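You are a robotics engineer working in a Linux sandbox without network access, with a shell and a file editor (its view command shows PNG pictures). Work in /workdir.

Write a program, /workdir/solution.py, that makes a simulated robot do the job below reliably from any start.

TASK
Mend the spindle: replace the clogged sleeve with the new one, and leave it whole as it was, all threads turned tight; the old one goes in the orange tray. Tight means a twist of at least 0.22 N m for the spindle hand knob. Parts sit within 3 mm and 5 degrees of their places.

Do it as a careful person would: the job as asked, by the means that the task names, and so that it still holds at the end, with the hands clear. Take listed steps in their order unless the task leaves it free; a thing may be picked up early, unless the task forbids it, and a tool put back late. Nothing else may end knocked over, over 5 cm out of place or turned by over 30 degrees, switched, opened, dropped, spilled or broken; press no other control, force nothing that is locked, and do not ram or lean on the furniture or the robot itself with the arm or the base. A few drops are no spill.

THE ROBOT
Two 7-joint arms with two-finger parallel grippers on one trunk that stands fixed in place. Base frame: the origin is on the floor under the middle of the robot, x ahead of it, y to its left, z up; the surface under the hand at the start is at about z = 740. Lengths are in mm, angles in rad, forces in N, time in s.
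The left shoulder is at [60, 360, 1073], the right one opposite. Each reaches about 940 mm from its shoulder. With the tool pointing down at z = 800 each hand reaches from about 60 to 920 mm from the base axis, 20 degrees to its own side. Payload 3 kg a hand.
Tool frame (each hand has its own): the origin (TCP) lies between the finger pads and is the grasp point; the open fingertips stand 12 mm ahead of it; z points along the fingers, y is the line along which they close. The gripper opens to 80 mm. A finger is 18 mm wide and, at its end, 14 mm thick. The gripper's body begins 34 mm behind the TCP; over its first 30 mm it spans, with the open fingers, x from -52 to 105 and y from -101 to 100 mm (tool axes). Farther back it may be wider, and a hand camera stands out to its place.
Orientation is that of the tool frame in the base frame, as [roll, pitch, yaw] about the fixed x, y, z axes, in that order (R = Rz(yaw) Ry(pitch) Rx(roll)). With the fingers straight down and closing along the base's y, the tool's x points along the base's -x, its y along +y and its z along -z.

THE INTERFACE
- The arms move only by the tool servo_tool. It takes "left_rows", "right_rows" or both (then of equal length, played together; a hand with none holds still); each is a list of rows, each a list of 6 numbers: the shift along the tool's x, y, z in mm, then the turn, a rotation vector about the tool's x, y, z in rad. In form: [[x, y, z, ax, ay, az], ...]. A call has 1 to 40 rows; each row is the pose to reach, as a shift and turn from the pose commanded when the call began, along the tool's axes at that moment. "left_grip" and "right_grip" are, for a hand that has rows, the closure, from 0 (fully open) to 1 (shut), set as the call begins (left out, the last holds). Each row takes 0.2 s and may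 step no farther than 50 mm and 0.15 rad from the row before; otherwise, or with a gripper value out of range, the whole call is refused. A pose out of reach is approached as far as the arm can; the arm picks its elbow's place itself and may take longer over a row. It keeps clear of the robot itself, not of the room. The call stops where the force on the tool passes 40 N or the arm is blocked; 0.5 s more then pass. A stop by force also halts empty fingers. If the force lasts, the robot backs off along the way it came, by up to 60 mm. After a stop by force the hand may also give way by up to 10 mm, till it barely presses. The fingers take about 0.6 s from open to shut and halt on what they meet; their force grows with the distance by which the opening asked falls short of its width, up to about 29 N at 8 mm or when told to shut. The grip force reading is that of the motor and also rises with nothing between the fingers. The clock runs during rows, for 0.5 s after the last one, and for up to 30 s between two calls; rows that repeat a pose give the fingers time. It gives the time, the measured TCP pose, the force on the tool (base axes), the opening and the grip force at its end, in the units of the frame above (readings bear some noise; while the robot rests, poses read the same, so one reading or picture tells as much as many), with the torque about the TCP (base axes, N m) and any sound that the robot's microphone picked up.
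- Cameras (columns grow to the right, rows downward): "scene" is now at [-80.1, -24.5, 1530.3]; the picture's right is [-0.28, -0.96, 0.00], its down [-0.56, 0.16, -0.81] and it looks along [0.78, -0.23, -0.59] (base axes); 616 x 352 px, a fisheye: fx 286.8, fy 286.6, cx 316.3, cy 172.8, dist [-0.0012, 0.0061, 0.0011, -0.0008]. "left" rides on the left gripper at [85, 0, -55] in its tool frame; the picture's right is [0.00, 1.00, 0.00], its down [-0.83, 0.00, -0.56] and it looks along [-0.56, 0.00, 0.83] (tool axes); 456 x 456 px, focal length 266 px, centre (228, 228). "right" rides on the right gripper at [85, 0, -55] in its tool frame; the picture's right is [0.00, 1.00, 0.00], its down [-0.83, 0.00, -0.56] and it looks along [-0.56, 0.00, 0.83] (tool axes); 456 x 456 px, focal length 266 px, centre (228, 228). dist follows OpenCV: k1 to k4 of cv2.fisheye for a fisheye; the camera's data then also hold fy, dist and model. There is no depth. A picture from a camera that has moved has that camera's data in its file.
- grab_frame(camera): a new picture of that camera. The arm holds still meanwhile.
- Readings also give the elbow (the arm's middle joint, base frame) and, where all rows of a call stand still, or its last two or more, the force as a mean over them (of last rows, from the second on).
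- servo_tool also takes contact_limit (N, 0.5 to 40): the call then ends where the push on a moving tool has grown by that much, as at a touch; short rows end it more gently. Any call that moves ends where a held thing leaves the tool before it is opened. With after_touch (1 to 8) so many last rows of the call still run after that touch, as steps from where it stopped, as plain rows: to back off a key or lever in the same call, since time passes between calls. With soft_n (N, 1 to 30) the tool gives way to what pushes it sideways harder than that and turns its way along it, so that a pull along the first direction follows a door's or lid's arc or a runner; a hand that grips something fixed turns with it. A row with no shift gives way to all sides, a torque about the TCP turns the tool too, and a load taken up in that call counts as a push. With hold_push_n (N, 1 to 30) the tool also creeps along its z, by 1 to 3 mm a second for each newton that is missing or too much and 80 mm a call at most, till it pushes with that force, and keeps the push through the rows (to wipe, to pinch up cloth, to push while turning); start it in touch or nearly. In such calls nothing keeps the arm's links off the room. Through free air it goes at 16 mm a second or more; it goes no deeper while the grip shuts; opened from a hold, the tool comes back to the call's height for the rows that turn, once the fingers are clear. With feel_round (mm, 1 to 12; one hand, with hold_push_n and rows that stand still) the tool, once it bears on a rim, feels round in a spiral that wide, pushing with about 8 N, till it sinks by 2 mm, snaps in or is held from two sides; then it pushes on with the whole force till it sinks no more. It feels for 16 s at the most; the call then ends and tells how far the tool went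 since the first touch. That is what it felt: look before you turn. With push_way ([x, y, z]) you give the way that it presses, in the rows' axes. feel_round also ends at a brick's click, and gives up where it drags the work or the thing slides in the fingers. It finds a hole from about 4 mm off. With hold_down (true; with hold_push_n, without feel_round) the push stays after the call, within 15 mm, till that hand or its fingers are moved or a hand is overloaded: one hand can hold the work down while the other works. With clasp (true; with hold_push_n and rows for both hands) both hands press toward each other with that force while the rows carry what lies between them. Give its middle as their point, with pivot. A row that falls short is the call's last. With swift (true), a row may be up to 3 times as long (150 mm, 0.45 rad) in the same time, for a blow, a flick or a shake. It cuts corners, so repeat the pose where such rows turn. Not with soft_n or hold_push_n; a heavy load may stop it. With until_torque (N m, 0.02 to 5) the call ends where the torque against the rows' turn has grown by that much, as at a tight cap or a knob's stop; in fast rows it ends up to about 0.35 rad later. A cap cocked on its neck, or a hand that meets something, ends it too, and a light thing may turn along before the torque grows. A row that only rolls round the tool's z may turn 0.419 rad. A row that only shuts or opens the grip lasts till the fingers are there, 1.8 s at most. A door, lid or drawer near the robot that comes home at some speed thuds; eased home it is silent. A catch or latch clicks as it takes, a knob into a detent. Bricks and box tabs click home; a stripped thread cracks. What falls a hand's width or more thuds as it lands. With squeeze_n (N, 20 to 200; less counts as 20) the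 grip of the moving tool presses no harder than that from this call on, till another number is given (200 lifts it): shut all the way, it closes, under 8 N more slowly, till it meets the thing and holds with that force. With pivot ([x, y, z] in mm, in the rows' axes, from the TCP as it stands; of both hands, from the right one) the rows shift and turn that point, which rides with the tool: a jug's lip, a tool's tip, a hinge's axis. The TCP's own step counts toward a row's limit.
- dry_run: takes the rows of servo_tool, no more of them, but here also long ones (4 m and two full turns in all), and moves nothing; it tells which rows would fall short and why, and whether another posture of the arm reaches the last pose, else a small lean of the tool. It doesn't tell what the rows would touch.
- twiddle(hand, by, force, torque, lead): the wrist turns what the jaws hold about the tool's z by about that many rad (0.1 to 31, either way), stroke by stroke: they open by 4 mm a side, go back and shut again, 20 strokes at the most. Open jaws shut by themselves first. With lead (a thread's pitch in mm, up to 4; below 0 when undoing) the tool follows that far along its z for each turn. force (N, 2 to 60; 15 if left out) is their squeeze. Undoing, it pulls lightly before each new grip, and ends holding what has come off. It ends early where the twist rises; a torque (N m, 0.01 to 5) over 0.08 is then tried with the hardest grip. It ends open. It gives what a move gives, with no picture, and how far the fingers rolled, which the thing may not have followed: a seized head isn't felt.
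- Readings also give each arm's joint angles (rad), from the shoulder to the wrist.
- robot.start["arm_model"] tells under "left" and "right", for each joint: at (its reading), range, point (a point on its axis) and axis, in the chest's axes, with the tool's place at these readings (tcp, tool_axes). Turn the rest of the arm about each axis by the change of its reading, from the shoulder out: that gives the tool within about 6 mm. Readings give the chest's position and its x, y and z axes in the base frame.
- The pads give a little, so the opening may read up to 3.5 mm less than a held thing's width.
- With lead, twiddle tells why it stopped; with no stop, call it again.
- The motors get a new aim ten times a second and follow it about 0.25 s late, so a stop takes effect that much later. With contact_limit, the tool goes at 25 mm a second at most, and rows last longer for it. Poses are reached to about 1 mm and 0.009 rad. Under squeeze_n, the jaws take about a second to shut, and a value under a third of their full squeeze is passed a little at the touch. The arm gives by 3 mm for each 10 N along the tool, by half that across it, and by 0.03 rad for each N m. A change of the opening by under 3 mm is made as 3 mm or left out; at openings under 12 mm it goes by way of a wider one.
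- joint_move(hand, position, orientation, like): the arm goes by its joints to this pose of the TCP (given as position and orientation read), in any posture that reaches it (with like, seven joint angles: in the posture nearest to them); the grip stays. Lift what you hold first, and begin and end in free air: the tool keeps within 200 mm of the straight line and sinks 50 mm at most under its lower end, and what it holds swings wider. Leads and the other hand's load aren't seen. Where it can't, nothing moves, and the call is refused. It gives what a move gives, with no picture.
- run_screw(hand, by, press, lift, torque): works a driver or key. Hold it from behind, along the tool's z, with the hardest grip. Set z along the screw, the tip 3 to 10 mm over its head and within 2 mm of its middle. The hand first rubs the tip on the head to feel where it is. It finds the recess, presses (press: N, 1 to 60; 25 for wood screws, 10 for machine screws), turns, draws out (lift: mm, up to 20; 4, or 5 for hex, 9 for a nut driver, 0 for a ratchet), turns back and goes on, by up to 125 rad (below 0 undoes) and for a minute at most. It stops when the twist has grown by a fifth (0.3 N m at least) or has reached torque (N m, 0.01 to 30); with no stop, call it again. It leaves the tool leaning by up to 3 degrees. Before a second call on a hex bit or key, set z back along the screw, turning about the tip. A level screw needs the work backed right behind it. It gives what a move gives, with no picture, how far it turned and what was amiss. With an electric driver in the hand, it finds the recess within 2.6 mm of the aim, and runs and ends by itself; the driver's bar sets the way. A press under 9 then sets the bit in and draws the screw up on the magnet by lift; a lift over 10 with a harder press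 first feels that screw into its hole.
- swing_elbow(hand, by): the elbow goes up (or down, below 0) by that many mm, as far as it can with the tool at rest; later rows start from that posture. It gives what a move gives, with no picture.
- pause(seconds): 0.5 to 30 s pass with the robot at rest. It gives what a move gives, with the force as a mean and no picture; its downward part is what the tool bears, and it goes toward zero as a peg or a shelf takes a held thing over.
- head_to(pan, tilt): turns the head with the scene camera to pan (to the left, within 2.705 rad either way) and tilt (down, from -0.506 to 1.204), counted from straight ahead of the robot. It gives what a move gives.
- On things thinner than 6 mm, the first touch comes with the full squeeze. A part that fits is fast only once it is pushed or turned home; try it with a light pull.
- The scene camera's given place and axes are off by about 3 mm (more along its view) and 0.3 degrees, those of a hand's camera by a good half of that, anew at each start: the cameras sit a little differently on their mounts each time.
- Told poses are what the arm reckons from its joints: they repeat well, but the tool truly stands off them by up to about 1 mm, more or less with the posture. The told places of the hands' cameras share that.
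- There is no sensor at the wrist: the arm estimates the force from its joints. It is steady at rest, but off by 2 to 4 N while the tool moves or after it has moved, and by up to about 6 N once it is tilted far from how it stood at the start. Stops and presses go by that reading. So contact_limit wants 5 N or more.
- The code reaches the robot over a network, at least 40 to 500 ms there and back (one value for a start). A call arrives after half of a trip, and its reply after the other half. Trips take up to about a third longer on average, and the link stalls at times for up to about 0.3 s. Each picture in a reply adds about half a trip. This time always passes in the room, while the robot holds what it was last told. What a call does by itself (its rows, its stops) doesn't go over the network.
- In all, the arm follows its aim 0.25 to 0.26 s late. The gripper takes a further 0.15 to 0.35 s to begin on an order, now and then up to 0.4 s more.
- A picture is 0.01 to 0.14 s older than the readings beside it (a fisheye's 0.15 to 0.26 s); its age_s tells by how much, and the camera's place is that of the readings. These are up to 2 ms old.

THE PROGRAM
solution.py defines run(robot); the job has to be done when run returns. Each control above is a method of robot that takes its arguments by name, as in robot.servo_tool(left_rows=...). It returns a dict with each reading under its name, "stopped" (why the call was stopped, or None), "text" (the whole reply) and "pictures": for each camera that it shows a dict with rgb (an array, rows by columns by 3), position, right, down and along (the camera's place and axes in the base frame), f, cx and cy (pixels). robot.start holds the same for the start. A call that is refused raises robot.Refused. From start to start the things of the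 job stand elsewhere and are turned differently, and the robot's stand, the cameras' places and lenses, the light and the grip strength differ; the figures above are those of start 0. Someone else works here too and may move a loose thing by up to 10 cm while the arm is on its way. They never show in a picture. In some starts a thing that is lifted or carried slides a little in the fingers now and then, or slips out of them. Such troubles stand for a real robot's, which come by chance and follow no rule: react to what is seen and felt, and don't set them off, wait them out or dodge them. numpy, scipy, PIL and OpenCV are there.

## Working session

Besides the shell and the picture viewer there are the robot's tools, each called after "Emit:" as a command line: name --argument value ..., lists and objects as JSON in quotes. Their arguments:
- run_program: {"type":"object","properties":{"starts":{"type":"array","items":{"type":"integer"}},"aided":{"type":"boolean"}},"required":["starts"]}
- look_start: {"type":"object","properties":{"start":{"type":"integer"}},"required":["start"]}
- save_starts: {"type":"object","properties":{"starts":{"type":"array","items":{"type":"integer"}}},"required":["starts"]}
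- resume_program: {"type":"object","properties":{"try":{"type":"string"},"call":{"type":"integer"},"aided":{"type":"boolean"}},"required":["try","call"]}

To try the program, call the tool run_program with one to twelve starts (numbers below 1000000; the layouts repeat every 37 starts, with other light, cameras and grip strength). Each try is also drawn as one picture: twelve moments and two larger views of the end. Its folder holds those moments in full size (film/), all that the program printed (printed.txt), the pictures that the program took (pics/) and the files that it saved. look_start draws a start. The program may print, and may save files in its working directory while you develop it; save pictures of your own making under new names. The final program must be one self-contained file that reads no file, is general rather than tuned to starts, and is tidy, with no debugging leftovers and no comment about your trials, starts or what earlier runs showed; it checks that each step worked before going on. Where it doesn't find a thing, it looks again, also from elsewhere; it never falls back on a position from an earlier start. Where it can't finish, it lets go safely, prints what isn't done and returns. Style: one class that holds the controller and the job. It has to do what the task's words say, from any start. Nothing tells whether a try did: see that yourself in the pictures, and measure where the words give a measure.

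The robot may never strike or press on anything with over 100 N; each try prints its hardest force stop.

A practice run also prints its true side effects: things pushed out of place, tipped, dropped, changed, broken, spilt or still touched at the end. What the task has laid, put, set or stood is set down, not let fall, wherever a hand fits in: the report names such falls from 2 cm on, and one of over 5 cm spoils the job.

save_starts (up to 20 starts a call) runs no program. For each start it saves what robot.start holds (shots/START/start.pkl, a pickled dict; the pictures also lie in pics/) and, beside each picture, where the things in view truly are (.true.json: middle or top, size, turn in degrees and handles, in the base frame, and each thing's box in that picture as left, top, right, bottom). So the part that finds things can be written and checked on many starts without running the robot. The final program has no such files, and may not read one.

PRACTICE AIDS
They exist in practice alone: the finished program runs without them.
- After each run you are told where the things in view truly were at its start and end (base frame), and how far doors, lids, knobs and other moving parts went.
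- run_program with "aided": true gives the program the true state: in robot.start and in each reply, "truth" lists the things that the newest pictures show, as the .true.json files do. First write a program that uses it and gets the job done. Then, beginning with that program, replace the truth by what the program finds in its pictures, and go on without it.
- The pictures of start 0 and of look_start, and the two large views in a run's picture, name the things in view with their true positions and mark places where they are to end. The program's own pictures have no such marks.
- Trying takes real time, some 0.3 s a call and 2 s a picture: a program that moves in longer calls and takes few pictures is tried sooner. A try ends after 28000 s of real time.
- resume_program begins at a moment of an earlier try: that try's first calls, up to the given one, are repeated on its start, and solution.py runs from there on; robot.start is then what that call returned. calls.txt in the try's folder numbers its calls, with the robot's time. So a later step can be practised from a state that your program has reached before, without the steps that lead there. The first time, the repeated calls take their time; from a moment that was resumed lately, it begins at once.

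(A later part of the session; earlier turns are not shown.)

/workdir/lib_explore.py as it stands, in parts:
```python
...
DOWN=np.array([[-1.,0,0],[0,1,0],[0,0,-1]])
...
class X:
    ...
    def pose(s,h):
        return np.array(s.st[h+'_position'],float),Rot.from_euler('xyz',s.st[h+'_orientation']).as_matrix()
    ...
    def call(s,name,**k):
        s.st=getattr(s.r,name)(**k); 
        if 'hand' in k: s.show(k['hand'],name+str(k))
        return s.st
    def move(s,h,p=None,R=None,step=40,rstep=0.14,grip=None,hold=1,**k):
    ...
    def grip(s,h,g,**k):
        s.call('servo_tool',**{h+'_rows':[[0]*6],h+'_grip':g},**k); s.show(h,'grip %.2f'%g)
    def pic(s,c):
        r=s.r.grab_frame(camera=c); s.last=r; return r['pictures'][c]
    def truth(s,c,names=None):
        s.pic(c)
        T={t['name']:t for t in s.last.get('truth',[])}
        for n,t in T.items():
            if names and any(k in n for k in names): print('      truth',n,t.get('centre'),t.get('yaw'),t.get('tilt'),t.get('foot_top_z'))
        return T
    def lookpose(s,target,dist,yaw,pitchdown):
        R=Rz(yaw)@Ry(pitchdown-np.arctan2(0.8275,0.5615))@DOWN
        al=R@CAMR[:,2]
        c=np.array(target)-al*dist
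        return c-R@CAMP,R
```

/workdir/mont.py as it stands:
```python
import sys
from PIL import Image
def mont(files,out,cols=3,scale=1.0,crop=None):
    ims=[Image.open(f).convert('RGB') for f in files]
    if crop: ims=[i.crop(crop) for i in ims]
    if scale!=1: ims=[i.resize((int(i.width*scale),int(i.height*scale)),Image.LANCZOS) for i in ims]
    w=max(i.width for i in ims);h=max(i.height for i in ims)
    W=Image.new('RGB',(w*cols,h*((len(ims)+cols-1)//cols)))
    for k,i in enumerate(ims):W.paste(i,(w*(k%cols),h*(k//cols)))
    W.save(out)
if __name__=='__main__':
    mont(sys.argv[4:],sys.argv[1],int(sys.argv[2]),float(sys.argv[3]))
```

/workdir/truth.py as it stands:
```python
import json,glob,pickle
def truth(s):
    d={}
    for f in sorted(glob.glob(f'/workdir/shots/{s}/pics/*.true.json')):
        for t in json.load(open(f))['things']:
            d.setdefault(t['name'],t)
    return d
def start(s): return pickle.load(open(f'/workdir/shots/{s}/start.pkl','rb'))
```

View /workdir/pics/m1.png

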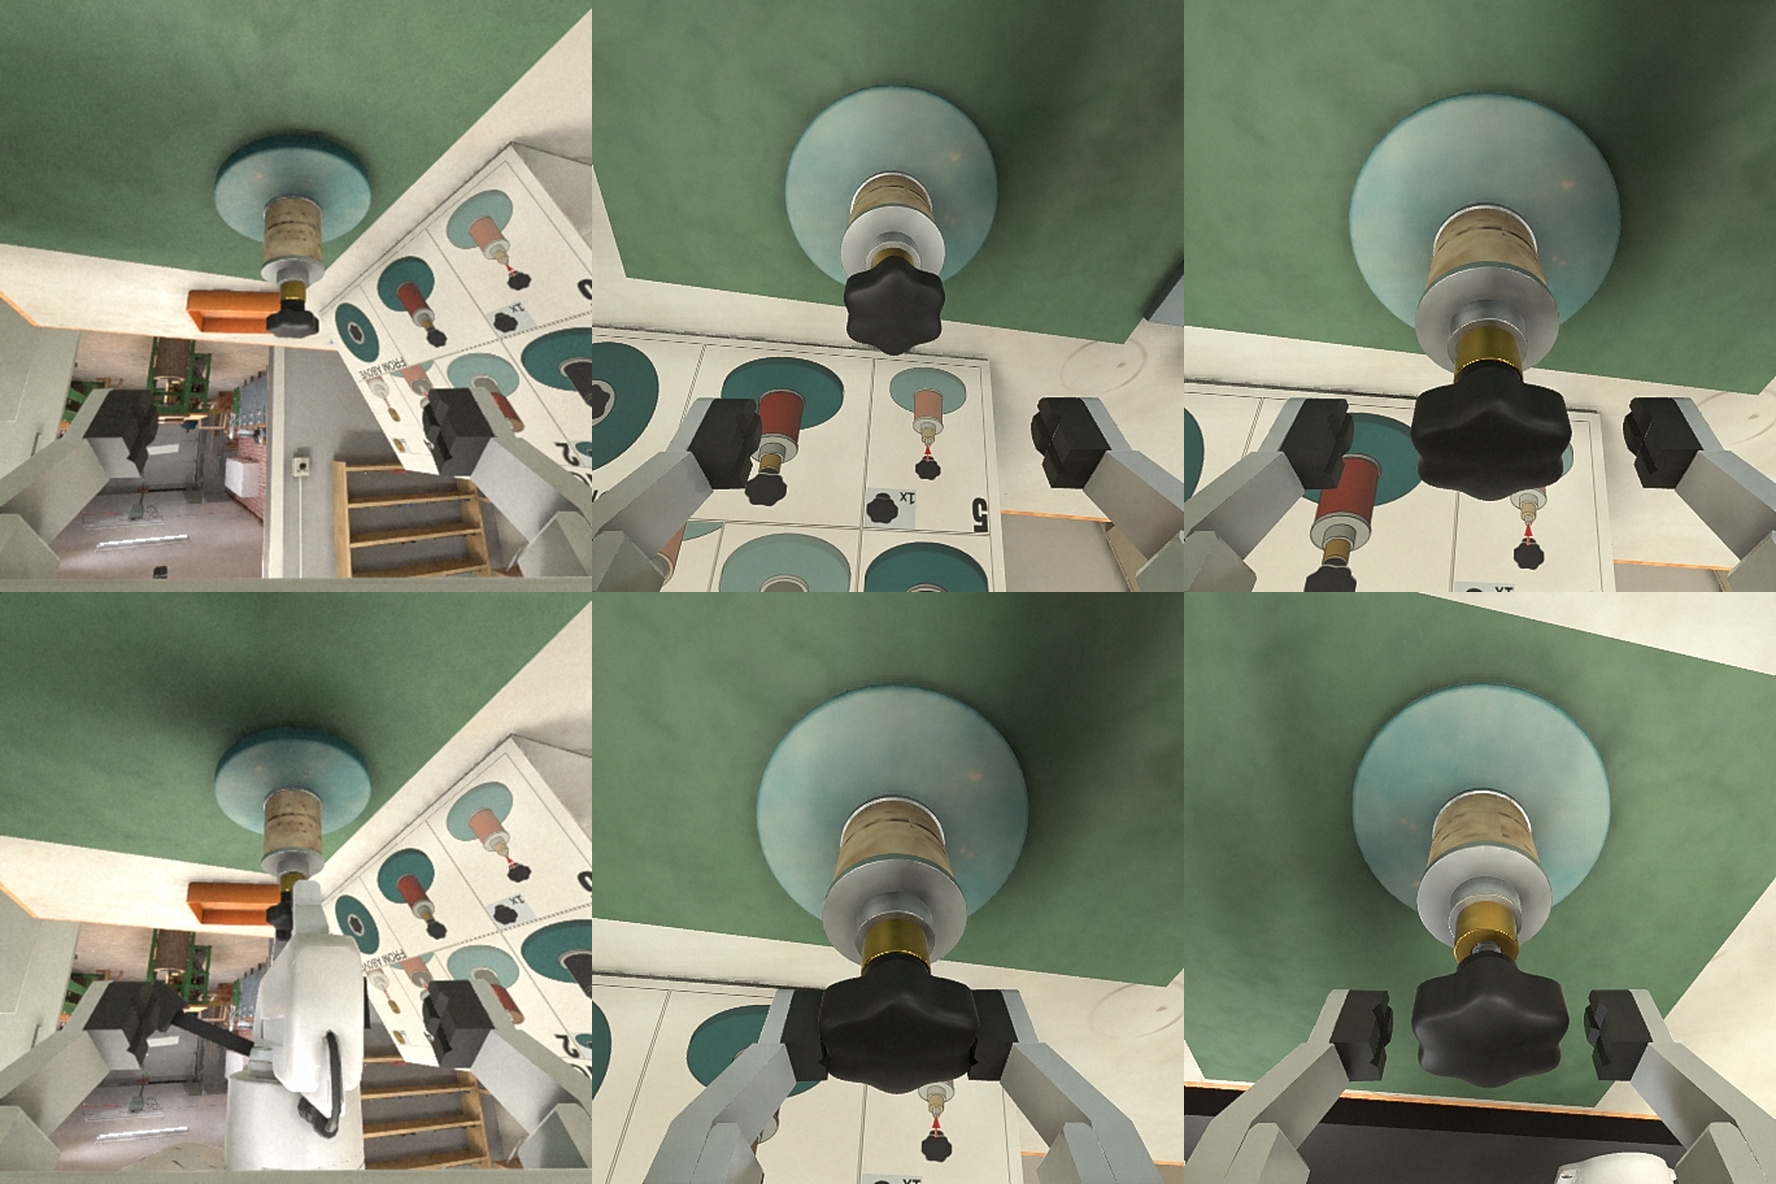

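```bash
cd /workdir; cat lib_explore.py > solution.py; cat >> solution.py <<'E'
def run(robot):
    x=X(robot)
    c=np.array([592,-48,0.])
    h='right'
    p,R=x.lookpose([c[0],c[1],840],330,np.radians(-70),np.radians(15))
    x.move('left',p,R)
    for i in range(4):
        r=x.call('twiddle',hand='right',by=-6.28,force=30,lead=-1.5)
        x.truth('left',['knob','stand'])
        if r['right_grip_width']<40: break
    x.pic('right')
    p,R=x.pose(h)
    x.move(h,p+[0,0,30],step=10); x.truth('left',['knob','stand']); x.pic(h)
    x.move(h,p+[0,0,60],DOWN); x.truth('left',['knob','stand']); x.pic(h)
    x.move(h,[470,-150,900],DOWN)
    x.move(h,[470,-150,780],DOWN); x.truth(h,['knob'])
    x.move(h,[470,-150,750],DOWN,step=4,contact_limit=6); x.truth(h,['knob'])
    x.grip(h,0); x.truth(h,['knob'])
    x.move(h,[470,-150,830],DOWN); x.truth(h,['knob'])
    x.move(h,[470,-150,920],DOWN)
    x.move(h,[592,-48,920],DOWN); x.pic(h); x.pic('left')
    x.move(h,[592,-48,847],DOWN); x.move(h,[592,-48,847],DOWN); x.pic(h)
    x.grip(h,1); x.pic(h); x.pic('left')
    x.move(h,[592,-48,890],DOWN,step=10); x.truth(h,['collar','flange']); x.pic('left')
    x.move(h,[470,-70,900],DOWN)
    x.move(h,[470,-70,770],DOWN); x.truth(h,['collar'])
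    x.move(h,[470,-70,745],DOWN,step=4,contact_limit=6); x.truth(h,['collar'])
    x.grip(h,0.3)
    x.move(h,[470,-70,830],DOWN); x.truth(h,['collar'])
    x.move(h,[470,-70,900],DOWN)
    x.move(h,[592,-48,900],DOWN); x.pic(h); x.pic('left')
E
```

```text
(no output)
```

Emit:
resume_program --try "runs/005_start2" --call 24 --aided true

```text
start 2: the program ran to its end; ended at 273 s after 44 calls; force stops 0; side effects: none; picture: runs/006_start2/film.png
truly, at the start (base frame, mm): sanding spindle stand middle [592.0, -48.0, 800.0], turned -140.0 degrees; new sleeve middle [674.0, 287.0, 773.0], turned 124.0 degrees; top flange middle [592.0, -48.0, 827.0], turned -140.0 degrees; brass spacing collar middle [592.0, -48.0, 842.0], turned -140.0 degrees; spindle hand knob middle [592.0, -48.0, 863.0], turned -140.0 degrees; clogged sleeve middle [592.0, -48.0, 791.0], turned -140.0 degrees; scrap tray top [604.0, -359.0, 744.0], turned -75.0 degrees; orange tray middle [604.0, -359.0, 757.0], turned -75.0 degrees; sleeve board middle [600.0, 240.0, 745.0], turned -90.0 degrees
truly, at the end (base frame, mm): sanding spindle stand middle [592.0, -48.0, 800.0], turned -140.0 degrees; top flange middle [592.0, -48.0, 827.0], turned -140.0 degrees; brass spacing collar middle [592.0, -48.0, 842.0], turned -140.0 degrees; spindle hand knob middle [592.0, -48.0, 872.0], turned 133.0 degrees; clogged sleeve middle [592.0, -48.0, 791.0], turned -140.0 degrees; scrap tray top [604.0, -359.0, 744.0], turned -75.0 degrees; sleeve board middle [600.0, 240.0, 745.0], turned -90.0 degrees; spindle leaflet middle [833.0, -135.0, 873.0], turned -87.0 degrees; orange tray middle [604.0, -359.0, 757.0], turned -75.0 degrees
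6, 0.11] w 0.0 23.1 t 262.9
     >> right hand out of reach, approached as far as the arm can: row 1 (row 1: joint 7 at its end (1 is at the shoulder); short by 13.0 mm and 0.14 rad)
     >> right joints allow a turn about the tool's z of: [5.585, 0.0]
move [470. -70. 770.] right [590.9, -48.4, 925.3] [-3.137, 0.009, 1.756] None F [0.6, 0.4, 1.3] T [-0.13, -0.07, 0.12] w 0.0 23.3 t 263.9
     >> right hand out of reach, approached as far as the arm can: row 1 (row 1: joint 7 at its end (1 is at the shoulder); short by 20.0 mm and 0.14 rad)
     >> right joints allow a turn about the tool's z of: [5.585, 0.0]
      truth brass spacing collar [592.0, -48.0, 842.0] -140.0 0 [834.0, 849.0]
move [470. -70. 745.] right [590.9, -48.4, 925.3] [-3.137, 0.009, 1.756] None F [0.6, 0.5, 1.4] T [-0.13, -0.07, 0.11] w 0.0 23.1 t 265.5
     >> right hand out of reach, approached as far as the arm can: row 1 (row 1: joint 7 at its end (1 is at the shoulder); short by 6.0 mm and 0.035 rad)
     >> right joints allow a turn about the tool's z of: [5.585, 0.0]
      truth brass spacing collar [592.0, -48.0, 842.0] -140.0 0 [834.0, 849.0]
grip 0.30 right [590.9, -48.4, 925.3] [-3.137, 0.009, 1.756] None F [0.6, 0.5, 1.3] T [-0.14, -0.06, 0.12] w 55.8 0.0 t 268.1
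     >> right joints allow a turn about the tool's z of: [5.585, 0.0]
move [470. -70. 830.] right [590.9, -48.4, 925.3] [-3.137, 0.009, 1.756] None F [0.6, 0.5, 1.3] T [-0.14, -0.06, 0.12] w 55.8 0.1 t 269.2
     >> right hand out of reach, approached as far as the arm can: row 1 (row 1: joint 7 at its end (1 is at the shoulder); short by 16.0 mm and 0.14 rad)
     >> right joints allow a turn about the tool's z of: [5.585, 0.0]
      truth brass spacing collar [592.0, -48.0, 842.0] -140.0 0 [834.0, 849.0]
move [470. -70. 900.] right [590.9, -48.4, 925.3] [-3.137, 0.009, 1.756] None F [0.6, 0.5, 1.2] T [-0.15, -0.04, 0.13] w 55.8 0.0 t 271.0
     >> right hand out of reach, approached as far as the arm can: row 1 (row 1: joint 7 at its end (1 is at the shoulder); short by 13.0 mm and 0.14 rad)
     >> right joints allow a turn about the tool's z of: [5.585, 0.0]
move [592. -48. 900.] right [590.9, -48.4, 925.3] [-3.137, 0.009, 1.756] None F [0.6, 0.5, 1.3] T [-0.14, -0.05, 0.11] w 55.8 0.0 t 272.0
     >> right hand out of reach, approached as far as the arm can: row 1 (row 1: joint 7 at its end (1 is at the shoulder); short by 3.0 mm and 0.14 rad)
     >> right joints allow a turn about the tool's z of: [5.585, 0.0]
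```

```bash
cd /workdir; d=$(ls -d runs/* | tail -1); echo $d; grep -v 'joints allow' $d/printed.txt | cut -c1-220; ls $d/pics/*.png | wc -l
```

```text
runs/006_start2
move [517.3 157.3 939.4] left [517.5, 157.7, 939.5] [-3.139, 0.716, 1.922] None F [-1.0, -2.5, 0.9] T [0.48, -0.08, 0.22] w 79.9 0.0 t 217.4
twiddle{'hand': 'right', 'by': -6.28, 'force': 30, 'lead': -1.5} right [591.8, -48.7, 888.1] [-3.141, 0.014, 1.227] it has come off its thread and is still held F [2.2, 0.8, 1.0] T [-0.27, 0.11, -0.19] w 36.7 29.7 t 235.
     >> fingers rolled: -4.189
     >> strokes: 2
     >> stopped: it has come off its thread and is still held
      truth sanding spindle stand [592.0, -48.0, 800.0] -140.0 0 [740.0, 860.0]
      truth spindle hand knob [592.0, -48.0, 878.0] 100.0 1 [864.0, 892.0]
move [591.8 -48.7 918.1] right [591.7, -48.4, 918.0] [-3.141, 0.014, 1.227] None F [0.5, 1.0, -0.8] T [-0.14, -0.15, 0.13] w 36.7 29.4 t 238.6
      truth sanding spindle stand [592.0, -48.0, 800.0] -140.0 0 [740.0, 860.0]
      truth spindle hand knob [592.0, -48.0, 907.0] 100.0 1 [893.0, 921.0]
move [591.8 -48.7 948.1] right [592.2, -48.9, 926.6] [-3.139, 0.011, 1.754] None F [0.5, 0.4, 0.9] T [-0.07, 0.02, 0.14] w 36.7 30.1 t 241.7
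     >> right hand out of reach, approached as far as the arm can: row 5 (row 5: joint 7 at its end (1 is at the shoulder); short by 2.0 mm and 0.157 rad)
      truth sanding spindle stand [592.0, -48.0, 800.0] -140.0 0 [740.0, 860.0]
      truth spindle hand knob [592.0, -48.0, 916.0] 131.0 1 [902.0, 930.0]
move [ 470. -150.  900.] right [591.8, -48.8, 926.3] [-3.137, 0.009, 1.756] None F [0.1, 0.9, 1.1] T [-0.19, -0.08, 0.06] w 36.7 30.1 t 243.8
     >> right hand out of reach, approached as far as the arm can: row 1 (row 1: joint 7 at its end (1 is at the shoulder); short by 16.0 mm and 0.14 rad)
move [ 470. -150.  780.] right [591.8, -48.8, 926.3] [-3.137, 0.009, 1.756] None F [0.1, 1.0, 1.1] T [-0.17, -0.08, 0.04] w 36.7 30.3 t 244.8
     >> right hand out of reach, approached as far as the arm can: row 1 (row 1: joint 7 at its end (1 is at the shoulder); short by 22.0 mm and 0.14 rad)
      truth spindle hand knob [592.0, -48.0, 916.0] 131.0 1 [902.0, 930.0]
move [ 470. -150.  750.] right [590.6, -48.4, 926.0] [-3.137, 0.009, 1.756] None F [0.2, 1.2, 1.6] T [-0.21, -0.08, 0.03] w 36.7 29.8 t 246.5
     >> right hand out of reach, approached as far as the arm can: row 1 (row 1: joint 7 at its end (1 is at the shoulder); short by 5.0 mm and 0.035 rad)
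      truth spindle hand knob [591.0, -48.0, 916.0] 131.0 1 [901.0, 930.0]
grip 0.00 right [590.9, -48.4, 925.3] [-3.137, 0.009, 1.756] None F [0.5, 0.3, 1.3] T [-0.13, -0.07, 0.13] w 79.9 0.1 t 248.9
      truth spindle hand knob [592.0, -48.0, 872.0] 133.0 0 [858.0, 885.0]
move [ 470. -150.  830.] right [590.9, -48.4, 925.3] [-3.137, 0.009, 1.756] None F [0.6, 0.4, 1.3] T [-0.13, -0.07, 0.11] w 79.9 0.0 t 250.5
     >> right hand out of reach, approached as far as the arm can: row 1 (row 1: joint 7 at its end (1 is at the shoulder); short by 18.0 mm and 0.14 rad)
      truth spindle hand knob [592.0, -48.0, 872.0] 133.0 0 [858.0, 885.0]
move [ 470. -150.  920.] right [590.9, -48.4, 925.3] [-3.137, 0.009, 1.756] None F [0.6, 0.3, 1.4] T [-0.13, -0.07, 0.1] w 79.9 0.0 t 252.1
     >> right hand out of reach, approached as far as the arm can: row 1 (row 1: joint 7 at its end (1 is at the shoulder); short by 16.0 mm and 0.14 rad)
move [592. -48. 920.] right [590.9, -48.4, 925.3] [-3.137, 0.009, 1.756] None F [0.5, 0.3, 1.4] T [-0.11, -0.08, 0.12] w 79.9 0.0 t 253.2
     >> right hand out of reach, approached as far as the arm can: row 1 (row 1: joint 7 at its end (1 is at the shoulder); short by 1.0 mm and 0.14 rad)
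move [592. -48. 847.] right [590.9, -48.4, 925.3] [-3.137, 0.009, 1.756] None F [0.6, 0.3, 1.3] T [-0.13, -0.07, 0.13] w 79.9 0.1 t 255.3
     >> right hand out of reach, approached as far as the arm can: row 1 (row 1: joint 7 at its end (1 is at the shoulder); short by 8.0 mm and 0.14 rad)
move [592. -48. 847.] right [590.9, -48.4, 925.3] [-3.137, 0.009, 1.756] None F [0.5, 0.3, 1.3] T [-0.13, -0.07, 0.11] w 79.9 0.1 t 256.4
     >> right hand out of reach, approached as far as the arm can: row 1 (row 1: joint 7 at its end (1 is at the shoulder); short by 8.0 mm and 0.14 rad)
grip 1.00 right [590.9, -48.4, 925.3] [-3.137, 0.009, 1.756] None F [0.5, 0.4, 1.3] T [-0.13, -0.06, 0.13] w 0.0 23.4 t 258.6
move [592. -48. 890.] right [590.9, -48.4, 925.3] [-3.137, 0.009, 1.756] None F [0.4, 0.4, 1.3] T [-0.11, -0.07, 0.1] w 0.0 23.0 t 260.7
     >> right hand out of reach, approached as far as the arm can: row 1 (row 1: joint 7 at its end (1 is at the shoulder); short by 4.0 mm and 0.14 rad)
      truth top flange [592.0, -48.0, 827.0] -140.0 0 [819.0, 834.0]
      truth brass spacing collar [592.0, -48.0, 842.0] -140.0 0 [834.0, 849.0]
move [470. -70. 900.] right [590.9, -48.4, 925.3] [-3.137, 0.009, 1.756] None F [0.5, 0.4, 1.4] T [-0.11, -0.06, 0.11] w 0.0 23.1 t 262.9
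     >> right hand out of reach, approached as far as the arm can: row 1 (row 1: joint 7 at its end (1 is at the shoulder); short by 13.0 mm and 0.14 rad)
move [470. -70. 770.] right [590.9, -48.4, 925.3] [-3.137, 0.009, 1.756] None F [0.6, 0.4, 1.3] T [-0.13, -0.07, 0.12] w 0.0 23.3 t 263.9
     >> right hand out of reach, approached as far as the arm can: row 1 (row 1: joint 7 at its end (1 is at the shoulder); short by 20.0 mm and 0.14 rad)
      truth brass spacing collar [592.0, -48.0, 842.0] -140.0 0 [834.0, 849.0]
move [470. -70. 745.] right [590.9, -48.4, 925.3] [-3.137, 0.009, 1.756] None F [0.6, 0.5, 1.4] T [-0.13, -0.07, 0.11] w 0.0 23.1 t 265.5
     >> right hand out of reach, approached as far as the arm can: row 1 (row 1: joint 7 at its end (1 is at the shoulder); short by 6.0 mm and 0.035 rad)
      truth brass spacing collar [592.0, -48.0, 842.0] -140.0 0 [834.0, 849.0]
grip 0.30 right [590.9, -48.4, 925.3] [-3.137, 0.009, 1.756] None F [0.6, 0.5, 1.3] T [-0.14, -0.06, 0.12] w 55.8 0.0 t 268.1
move [470. -70. 830.] right [590.9, -48.4, 925.3] [-3.137, 0.009, 1.756] None F [0.6, 0.5, 1.3] T [-0.14, -0.06, 0.12] w 55.8 0.1 t 269.2
     >> right hand out of reach, approached as far as the arm can: row 1 (row 1: joint 7 at its end (1 is at the shoulder); short by 16.0 mm and 0.14 rad)
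      truth brass spacing collar [592.0, -48.0, 842.0] -140.0 0 [834.0, 849.0]
move [470. -70. 900.] right [590.9, -48.4, 925.3] [-3.137, 0.009, 1.756] None F [0.6, 0.5, 1.2] T [-0.15, -0.04, 0.13] w 55.8 0.0 t 271.0
     >> right hand out of reach, approached as far as the arm can: row 1 (row 1: joint 7 at its end (1 is at the shoulder); short by 13.0 mm and 0.14 rad)
move [592. -48. 900.] right [590.9, -48.4, 925.3] [-3.137, 0.009, 1.756] None F [0.6, 0.5, 1.3] T [-0.14, -0.05, 0.11] w 55.8 0.0 t 272.0
     >> right hand out of reach, approached as far as the arm can: row 1 (row 1: joint 7 at its end (1 is at the shoulder); short by 3.0 mm and 0.14 rad)
23
```

```bash
cd /workdir; cat > geo.py <<'E'
import numpy as np, json, cv2
from PIL import Image
def load(f):
    c=json.load(open(f.replace('.png','.json')))
    for k in('position','right','down','along'): c[k]=np.array(c[k],float)
    c['rgb']=np.array(Image.open(f).convert('RGB'))
    return c
def ray(c,u,v):
    x=(np.asarray(u,float)-c['cx'])/c['f']; y=(np.asarray(v,float)-c['cy'])/c.get('fy',c['f'])
    if c.get('model')=='fisheye':
        r=np.hypot(x,y)+1e-12; th=r.copy(); k=c['dist']
        for _ in range(5): th=r/(1+k[0]*th**2+k[1]*th**4+k[2]*th**6+k[3]*th**8)
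        x,y,z=x/r*np.sin(th),y/r*np.sin(th),np.cos(th)
    else: z=np.ones_like(x)
    d=x[...,None]*c['right']+y[...,None]*c['down']+z[...,None]*c['along']
    return d/np.linalg.norm(d,axis=-1,keepdims=True)
def onz(c,u,v,z):
    d=ray(c,u,v); return c['position']+d*((z-c['position'][2])/d[...,2])[...,None]
def proj(c,P):
    d=np.asarray(P,float)-c['position']; x,y,z=d@c['right'],d@c['down'],d@c['along']
    if c.get('model')=='fisheye':
        r=np.hypot(x,y)+1e-12; th=np.arctan2(r,z); k=c['dist']
        s=th*(1+k[0]*th**2+k[1]*th**4+k[2]*th**6+k[3]*th**8)/r
    else: s=1/z
    return np.stack([c['cx']+c['f']*x*s,c['cy']+c.get('fy',c['f'])*y*s],-1)
E
python -c "
from geo import *
c=load('runs/004_start4/pics/002_right.png')
a=np.radians(-95); ex=np.array([np.cos(a),np.sin(a),0]); ey=np.array([-np.sin(a),np.cos(a),0]); o=np.array([825,-139,0])
for (u,v,z) in [(203,300,742),(958,296,742),(218,823,1004),(940,825,1004)]:
    p=onz(c,u/2.5,v/2.5,z); print(p,(p-o)@ex,(p-o)@ey)
"
python mont.py pics/m1.png 3 1.3 shots/{13,1,19,23,26,34}/pics/000_right.png; python mont.py pics/m2.png 2 1.5 shots/{13,1,23,26}/pics/000_scene.png
```

```text
[ 711.99916264 -342.38895534  742.        ] 212.46367087573782 -94.84431958944376
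[746.59695118  77.86623861 742.        ] -209.20772114509944 -97.00583964666932
[ 903.76565397 -386.24437119 1004.        ] 239.4386526371197 100.01469368599727
[ 935.27304266   84.82070442 1004.        ] -232.57992800918655 90.34616070634559
```

View /workdir/pics/m1.png

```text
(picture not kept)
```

View /workdir/pics/m2.png

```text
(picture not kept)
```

```bash
cd /workdir; cat >> geo.py <<'E'
def tri(rs):
    A=np.zeros((3,3));b=np.zeros(3)
    for o,d in rs:
        M=np.eye(3)-np.outer(d,d);A+=M;b+=M@o
    return np.linalg.solve(A,b)
E
python -c "
from geo import *
from truth import *
def loc(s,p):
    t=truth(s)['spindle leaflet']; a=np.radians(t['yaw']); ex=np.array([np.cos(a),np.sin(a),0]); ey=np.array([-np.sin(a),np.cos(a),0]); o=np.array(t['centre'][:2]+[0])
    return np.round([(p-o)@ex,(p-o)@ey,p[2]],1)
c=load('runs/004_start4/pics/002_right.png'); c2=load('runs/004_start4/pics/006_right.png'); c3=load('runs/004_start4/pics/004_right.png')
p=tri([(c['position'],ray(c,940/2.5,825/2.5)),(c2['position'],ray(c2,(1160-592)/1.3,429/1.3)),(c3['position'],ray(c3,424/1.3,430/1.3))]); print(p,loc(4,p))
c=load('shots/26/pics/000_right.png'); 
for z in (990,1000,1005): print(loc(26,onz(c,(845-592)/1.3,(741-592)/1.3,z)))
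c=load('shots/13/pics/000_right.png'); 
for z in (990,1000,1005): print(loc(13,onz(c,160/1.3,18/1.3,z)))
c=load('shots/13/pics/000_scene.png'); 
for z in (990,1000,1005): print(loc(13,onz(c,569/1.5,190/1.5,z)),loc(13,onz(c,322/1.5,232/1.5,z)))
"

```

```text
[ 888.912201     64.44713479 1007.06181954] [-208.2   45.9 1007.1]
[-212.    54.1  990. ]
[-210.7   56.  1000. ]
[-210.    56.9 1005. ]
[-216.9   56.8  990. ]
[-213.9   55.7 1000. ]
[-212.4   55.2 1005. ]
[-211.    42.5  990. ] [215.9  40.4 990. ]
[-205.5   51.9 1000. ] [ 213.1   49.8 1000. ]
[-202.8   56.5 1005. ] [ 211.7   54.5 1005. ]
```

```bash
cd /workdir; cat > arm.py <<'E'
import numpy as np
from scipy.spatial.transform import Rotation as Rot
from truth import *
DOWN=np.array([[-1.,0,0],[0,1,0],[0,0,-1]])
def Rz(a): return Rot.from_rotvec([0,0,a]).as_matrix()
def chain(h,p,R):
    S=np.array([60,360 if h=='left' else -360,1073.])
    z=R[:,2]; j7=p-z*207
    # wrist centre 88 mm off the tool axis toward the shoulder
    u=S-j7; u-=z*(u@z); u/=np.linalg.norm(u); W=j7+88*u
    d=np.linalg.norm(W-S); a=np.hypot(316,82.5); b=np.hypot(384,82.5)
    if d>a+b: return None,a+b-d
    e=(W-S)/d; n=np.array([0,0,1.])-e*e[2]; n/=np.linalg.norm(n)
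    x=(a*a-b*b+d*d)/(2*d); E=S+e*x+n*np.sqrt(a*a-x*x)
    f=(E-W)/b; g=n-f*(n@f); g/=np.linalg.norm(g)
    ax=f*384/b+g*82.5/b
    side=np.cross(e,n)
    pts=[]
    for t in np.linspace(0,1,12):
        pts.append((W+ax*(170+214*t),60))
        for sg in(-1,1): pts.append((W+ax*200*t+sg*side*75,50))
    pts.append((W,55)); pts.append((E,65))
    for t in np.linspace(-60,120,6): pts.append((j7+z*t,50))
    return pts,a+b-d
def leaf(t):
    a=np.radians(t['yaw']); ex=np.array([np.cos(a),np.sin(a),0]); ey=np.array([-np.sin(a),np.cos(a),0]); o=np.array(t['centre'][:2]+[0.])
    return np.array([o+ex*u+ey*(-96+152*v)+[0,0,740+265*v] for u in np.linspace(-210,210,43) for v in np.linspace(0,1,31)])
def clear(h,p,R,L,hand=True):
    pts,slack=chain(h,np.array(p,float),R)
    if pts is None: return None,None,slack
    arm=min(np.linalg.norm(L-q,axis=1).min()-r for q,r in pts)
    loc=(L-p)@R
    rad=np.hypot(loc[:,0],loc[:,1]); dz=np.maximum(0,np.maximum(loc[:,2]+34,-120-loc[:,2]))
    hd=np.where(rad>110,np.hypot(rad-110,dz),np.where(dz>0,dz,rad-110)).min()
    return arm,hd,slack
if __name__=='__main__':
  for s in range(37):
    d=truth(s)
    L=leaf(d['spindle leaflet']) if 'spindle leaflet' in d else np.array([[5000.,0,0]])
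    out='%2d'%s
    for n,z in(('sanding spindle stand',805),('sanding spindle stand',920),('new sleeve',790),('orange tray',790)):
        if n not in d: continue
        out+=' | '+n[:3]
        for h in('left','right'):
            a,hd,sl=clear(h,d[n]['centre'][:2]+[z],DOWN,L)
            out+=' %s'%h[0].upper()+('(   ----   %4.0f)'%sl if a is None else '(%4.0f %4.0f  %4.0f)'%(min(a,999),min(hd,999),sl))
    print(out)
E
python arm.py
```

```text
 0 | san L( 121  127    73) R(   ----    -71) | san L( 182  184    74) R(   ----    -71) | new L(  30   71     6) R( 105   71   208) | ora L( 160  202    99) R(   ----   -239)
 1 | san L(   ----    -43) R(  37   96     3) | san L(   ----    -43) R( 114  153     3) | new L(   ----    -97) R(  40   30   178) | ora L(  88  111    42) R(   ----   -190)
 2 | san L( 999  999   134) R( 999  999   187) | san L( 999  999   134) R( 999  999   188) | new L( 999  999   184) R(   ----    -88) | ora L(   ----    -98) R( 999  999   257)
 3 | san L( 999  999    11) R( 999  999    33) | san L( 999  999    11) R( 999  999    33) | new L( 999  999    47) R(   ----   -197) | ora L(   ----    -96) R( 999  999   188)
 4 | san L( 267  195   310) R( 267  195   199) | san L( 324  252   311) R( 324  252   199) | new L( 145   73   174) R(   ----    -38) | ora L(   ----    -58) R( 139   67   288)
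 5 | san L(   ----    -28) R( 115  118    74) | san L(   ----    -28) R( 178  175    74) | new L(   ----   -124) R(  72   54   208) | ora L( 178  181    98) R(   ----   -160)
 6 | san L(  80   96    38) R(  80   96    36) | san L( 152  153    39) R( 152  153    36) | new L(   ----    -99) R(  85   38   203) | ora L( 182  182   147) R(   ----    -90)
 7 | san L( 107  112    69) R(   ----    -32) | san L( 173  169    69) R(   ----    -31) | new L(  52   52    64) R(  76   52   193) | ora L(  98   63   139) R(   ----   -226)
 8 | san L( 100   84   100) R(  64   84    30) | san L( 164  141   100) R( 141  141    31) | new L(   ----    -10) R(  85   79   157) | ora L( 151  121   160) R(   ----   -137)
 9 | san L(  82   99    39) R( 111   99    96) | san L( 154  156    39) R( 174  156    97) | new L(   ----    -82) R( 107   63   223) | ora L( 141  142   136) R(   ----   -107)
10 | san L( 289  217   255) R( 289  217   268) | san L( 345  274   256) R( 345  274   269) | new L(  74    4   182) R(   ----    -74) | ora L(   ----    -68) R( 281  209   303)
11 | san L(   ----    -26) R( 119  121    77) | san L(   ----    -26) R( 182  178    78) | new L(   ----    -98) R(  98   90   206) | ora L( 155  140   121) R(   ----   -117)
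12 | san L(  63  103    13) R( 115  103   104) | san L( 120  160    13) R( 177  160   105) | new L(   ----    -75) R( 106   85   220) | ora L( 122  118    88) R(   ----   -112)
13 | san L(  73   52   106) R(  75   52   126) | san L( 140  109   107) R( 142  109   127) | new L(   ----    -49) R(  79   31   206) | ora L( 154  138   138) R(   ----   -106)
14 | san L( 158  147   119) R(   ----    -40) | san L( 212  204   120) R(   ----    -39) | new L(  55   45    43) R(  82   45   179) | ora L( 169  228    83) R(   ----   -244)
15 | san L( 999  999   162) R( 999  999    50) | san L( 999  999   163) R( 999  999    51) | new L( 999  999    40) R(   ----   -189) | ora L(   ----    -80) R( 999  999   156)
16 | san L( 211  139   242) R( 211  139   167) | san L( 268  196   243) R( 268  196   168) | new L( 144   72   178) R(   ----    -57) | ora L(   ----    -78) R( 160   88   297)
17 | san L( 109  117    66) R(   ----     -7) | san L( 175  174    66) R(   ----     -6) | new L(   ----    -30) R(  93   55   215) | ora L( 141  155   104) R(   ----   -164)
18 | san L( 999  999   159) R( 999  999   190) | san L( 999  999   160) R( 999  999   190) | new L( 999  999   137) R(   ----   -101) | ora L( 999  999    25) R( 999  999   267)
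19 | san L(  78  119    22) R(   ----    -20) | san L( 132  176    23) R(   ----    -19) | new L(  25   46    28) R(  58   46   186) | ora L( 116   88   135) R(   ----   -146)
20 | san L( 999  999   189) R( 999  999   208) | san L( 999  999   190) R( 999  999   209) | new L( 999  999   190) R(   ----    -63) | ora L(   ----    -17) R( 999  999   306)
21 | san L(  94  171    38) R(   ----    -24) | san L( 150  228    39) R(   ----    -23) | new L(   ----     -4) R( 110   74   220) | ora L( 133  124   163) R(   ----   -159)
22 | san L( 165   93   155) R( 165   93    45) | san L( 222  150   156) R( 222  150    46) | new L( 224  153   138) R(   ----   -154) | ora L(   ----    -91) R( 125   54   200)
23 | san L( 100  101    63) R(  68  101    21) | san L( 167  158    63) R( 143  158    22) | new L(   ----    -35) R(  59   22   167) | ora L( 140  116   162) R(   ----   -145)
24 | san L( 999  999   125) R( 999  999   113) | san L( 999  999   126) R( 999  999   113) | new L( 999  999    98) R(   ----   -135) | ora L(   ----    -23) R( 999  999   224)
25 | san L( 115   86   145) R(   ----    -44) | san L( 176  143   146) R(   ----    -44) | new L(  40  124     8) R( 143  124   202)
26 | san L(  72  128    15) R(   ----    -87) | san L( 123  186    16) R(   ----    -86) | new L(   ----    -52) R(  61   50   108) | ora L( 112  147    43) R(   ----   -245)
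27 | san L( 184  112   131) R( 184  112   170) | san L( 241  170   131) R( 241  170   171) | new L(  81    9   139) R(   ----   -144) | ora L(   ----     -8) R( 248  176   281)
28 | san L(  32   81     3) R(   ----    -24) | san L( 113  138     3) R(   ----    -23) | new L(  -5   28     2) R(  40   28   147)
29 | san L( 999  999   188) R( 999  999   100) | san L( 999  999   189) R( 999  999   101) | new L( 999  999   135) R(   ----   -149) | ora L(   ----    -50) R( 999  999   244)
30 | san L( 999  999   101) R( 999  999   175) | san L( 999  999   102) R( 999  999   176) | new L( 999  999   147) R(   ----    -63) | ora L(   ----    -84) R( 999  999   176)
31 | san L(  74   81    50) R(   ----    -15) | san L( 149  138    51) R(   ----    -14) | new L(   ----   -105) R(  96   72   132) | ora L(  96  113    63) R(   ----   -173)
32 | san L( 118  144    50) R(   ----    -10) | san L( 175  201    51) R(   ----    -10) | new L(   ----    -44) R( 125   96   224) | ora L( 117  106   138) R(   ----   -167)
33 | san L(  44  144     4) R(  54  144    17) | san L(  90  201     4) R( 108  201    18) | new L(   ----   -103) R( 102   69   233) | ora L( 119  127    82) R(   ----   -115)
34 | san L(  56   50    61) R(  71   50   102) | san L( 134  107    62) R( 139  107   102) | new L(   ----    -81) R(  84   43   226) | ora L( 161  168   124) R(   ----    -63)
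35 | san L( 107   93   105) R(  83   93    44) | san L( 170  151   105) R( 154  151    44) | new L(  21  107     2) R( 122  107   191) | ora L( 148  156    97) R(   ----   -180)
36 | san L( 172  101   167) R( 172  101    87) | san L( 230  158   168) R( 230  158    87) | new L(  97   25   151) R(   ----    -74) | ora L(   ----    -70) R( 186  114   212)
```

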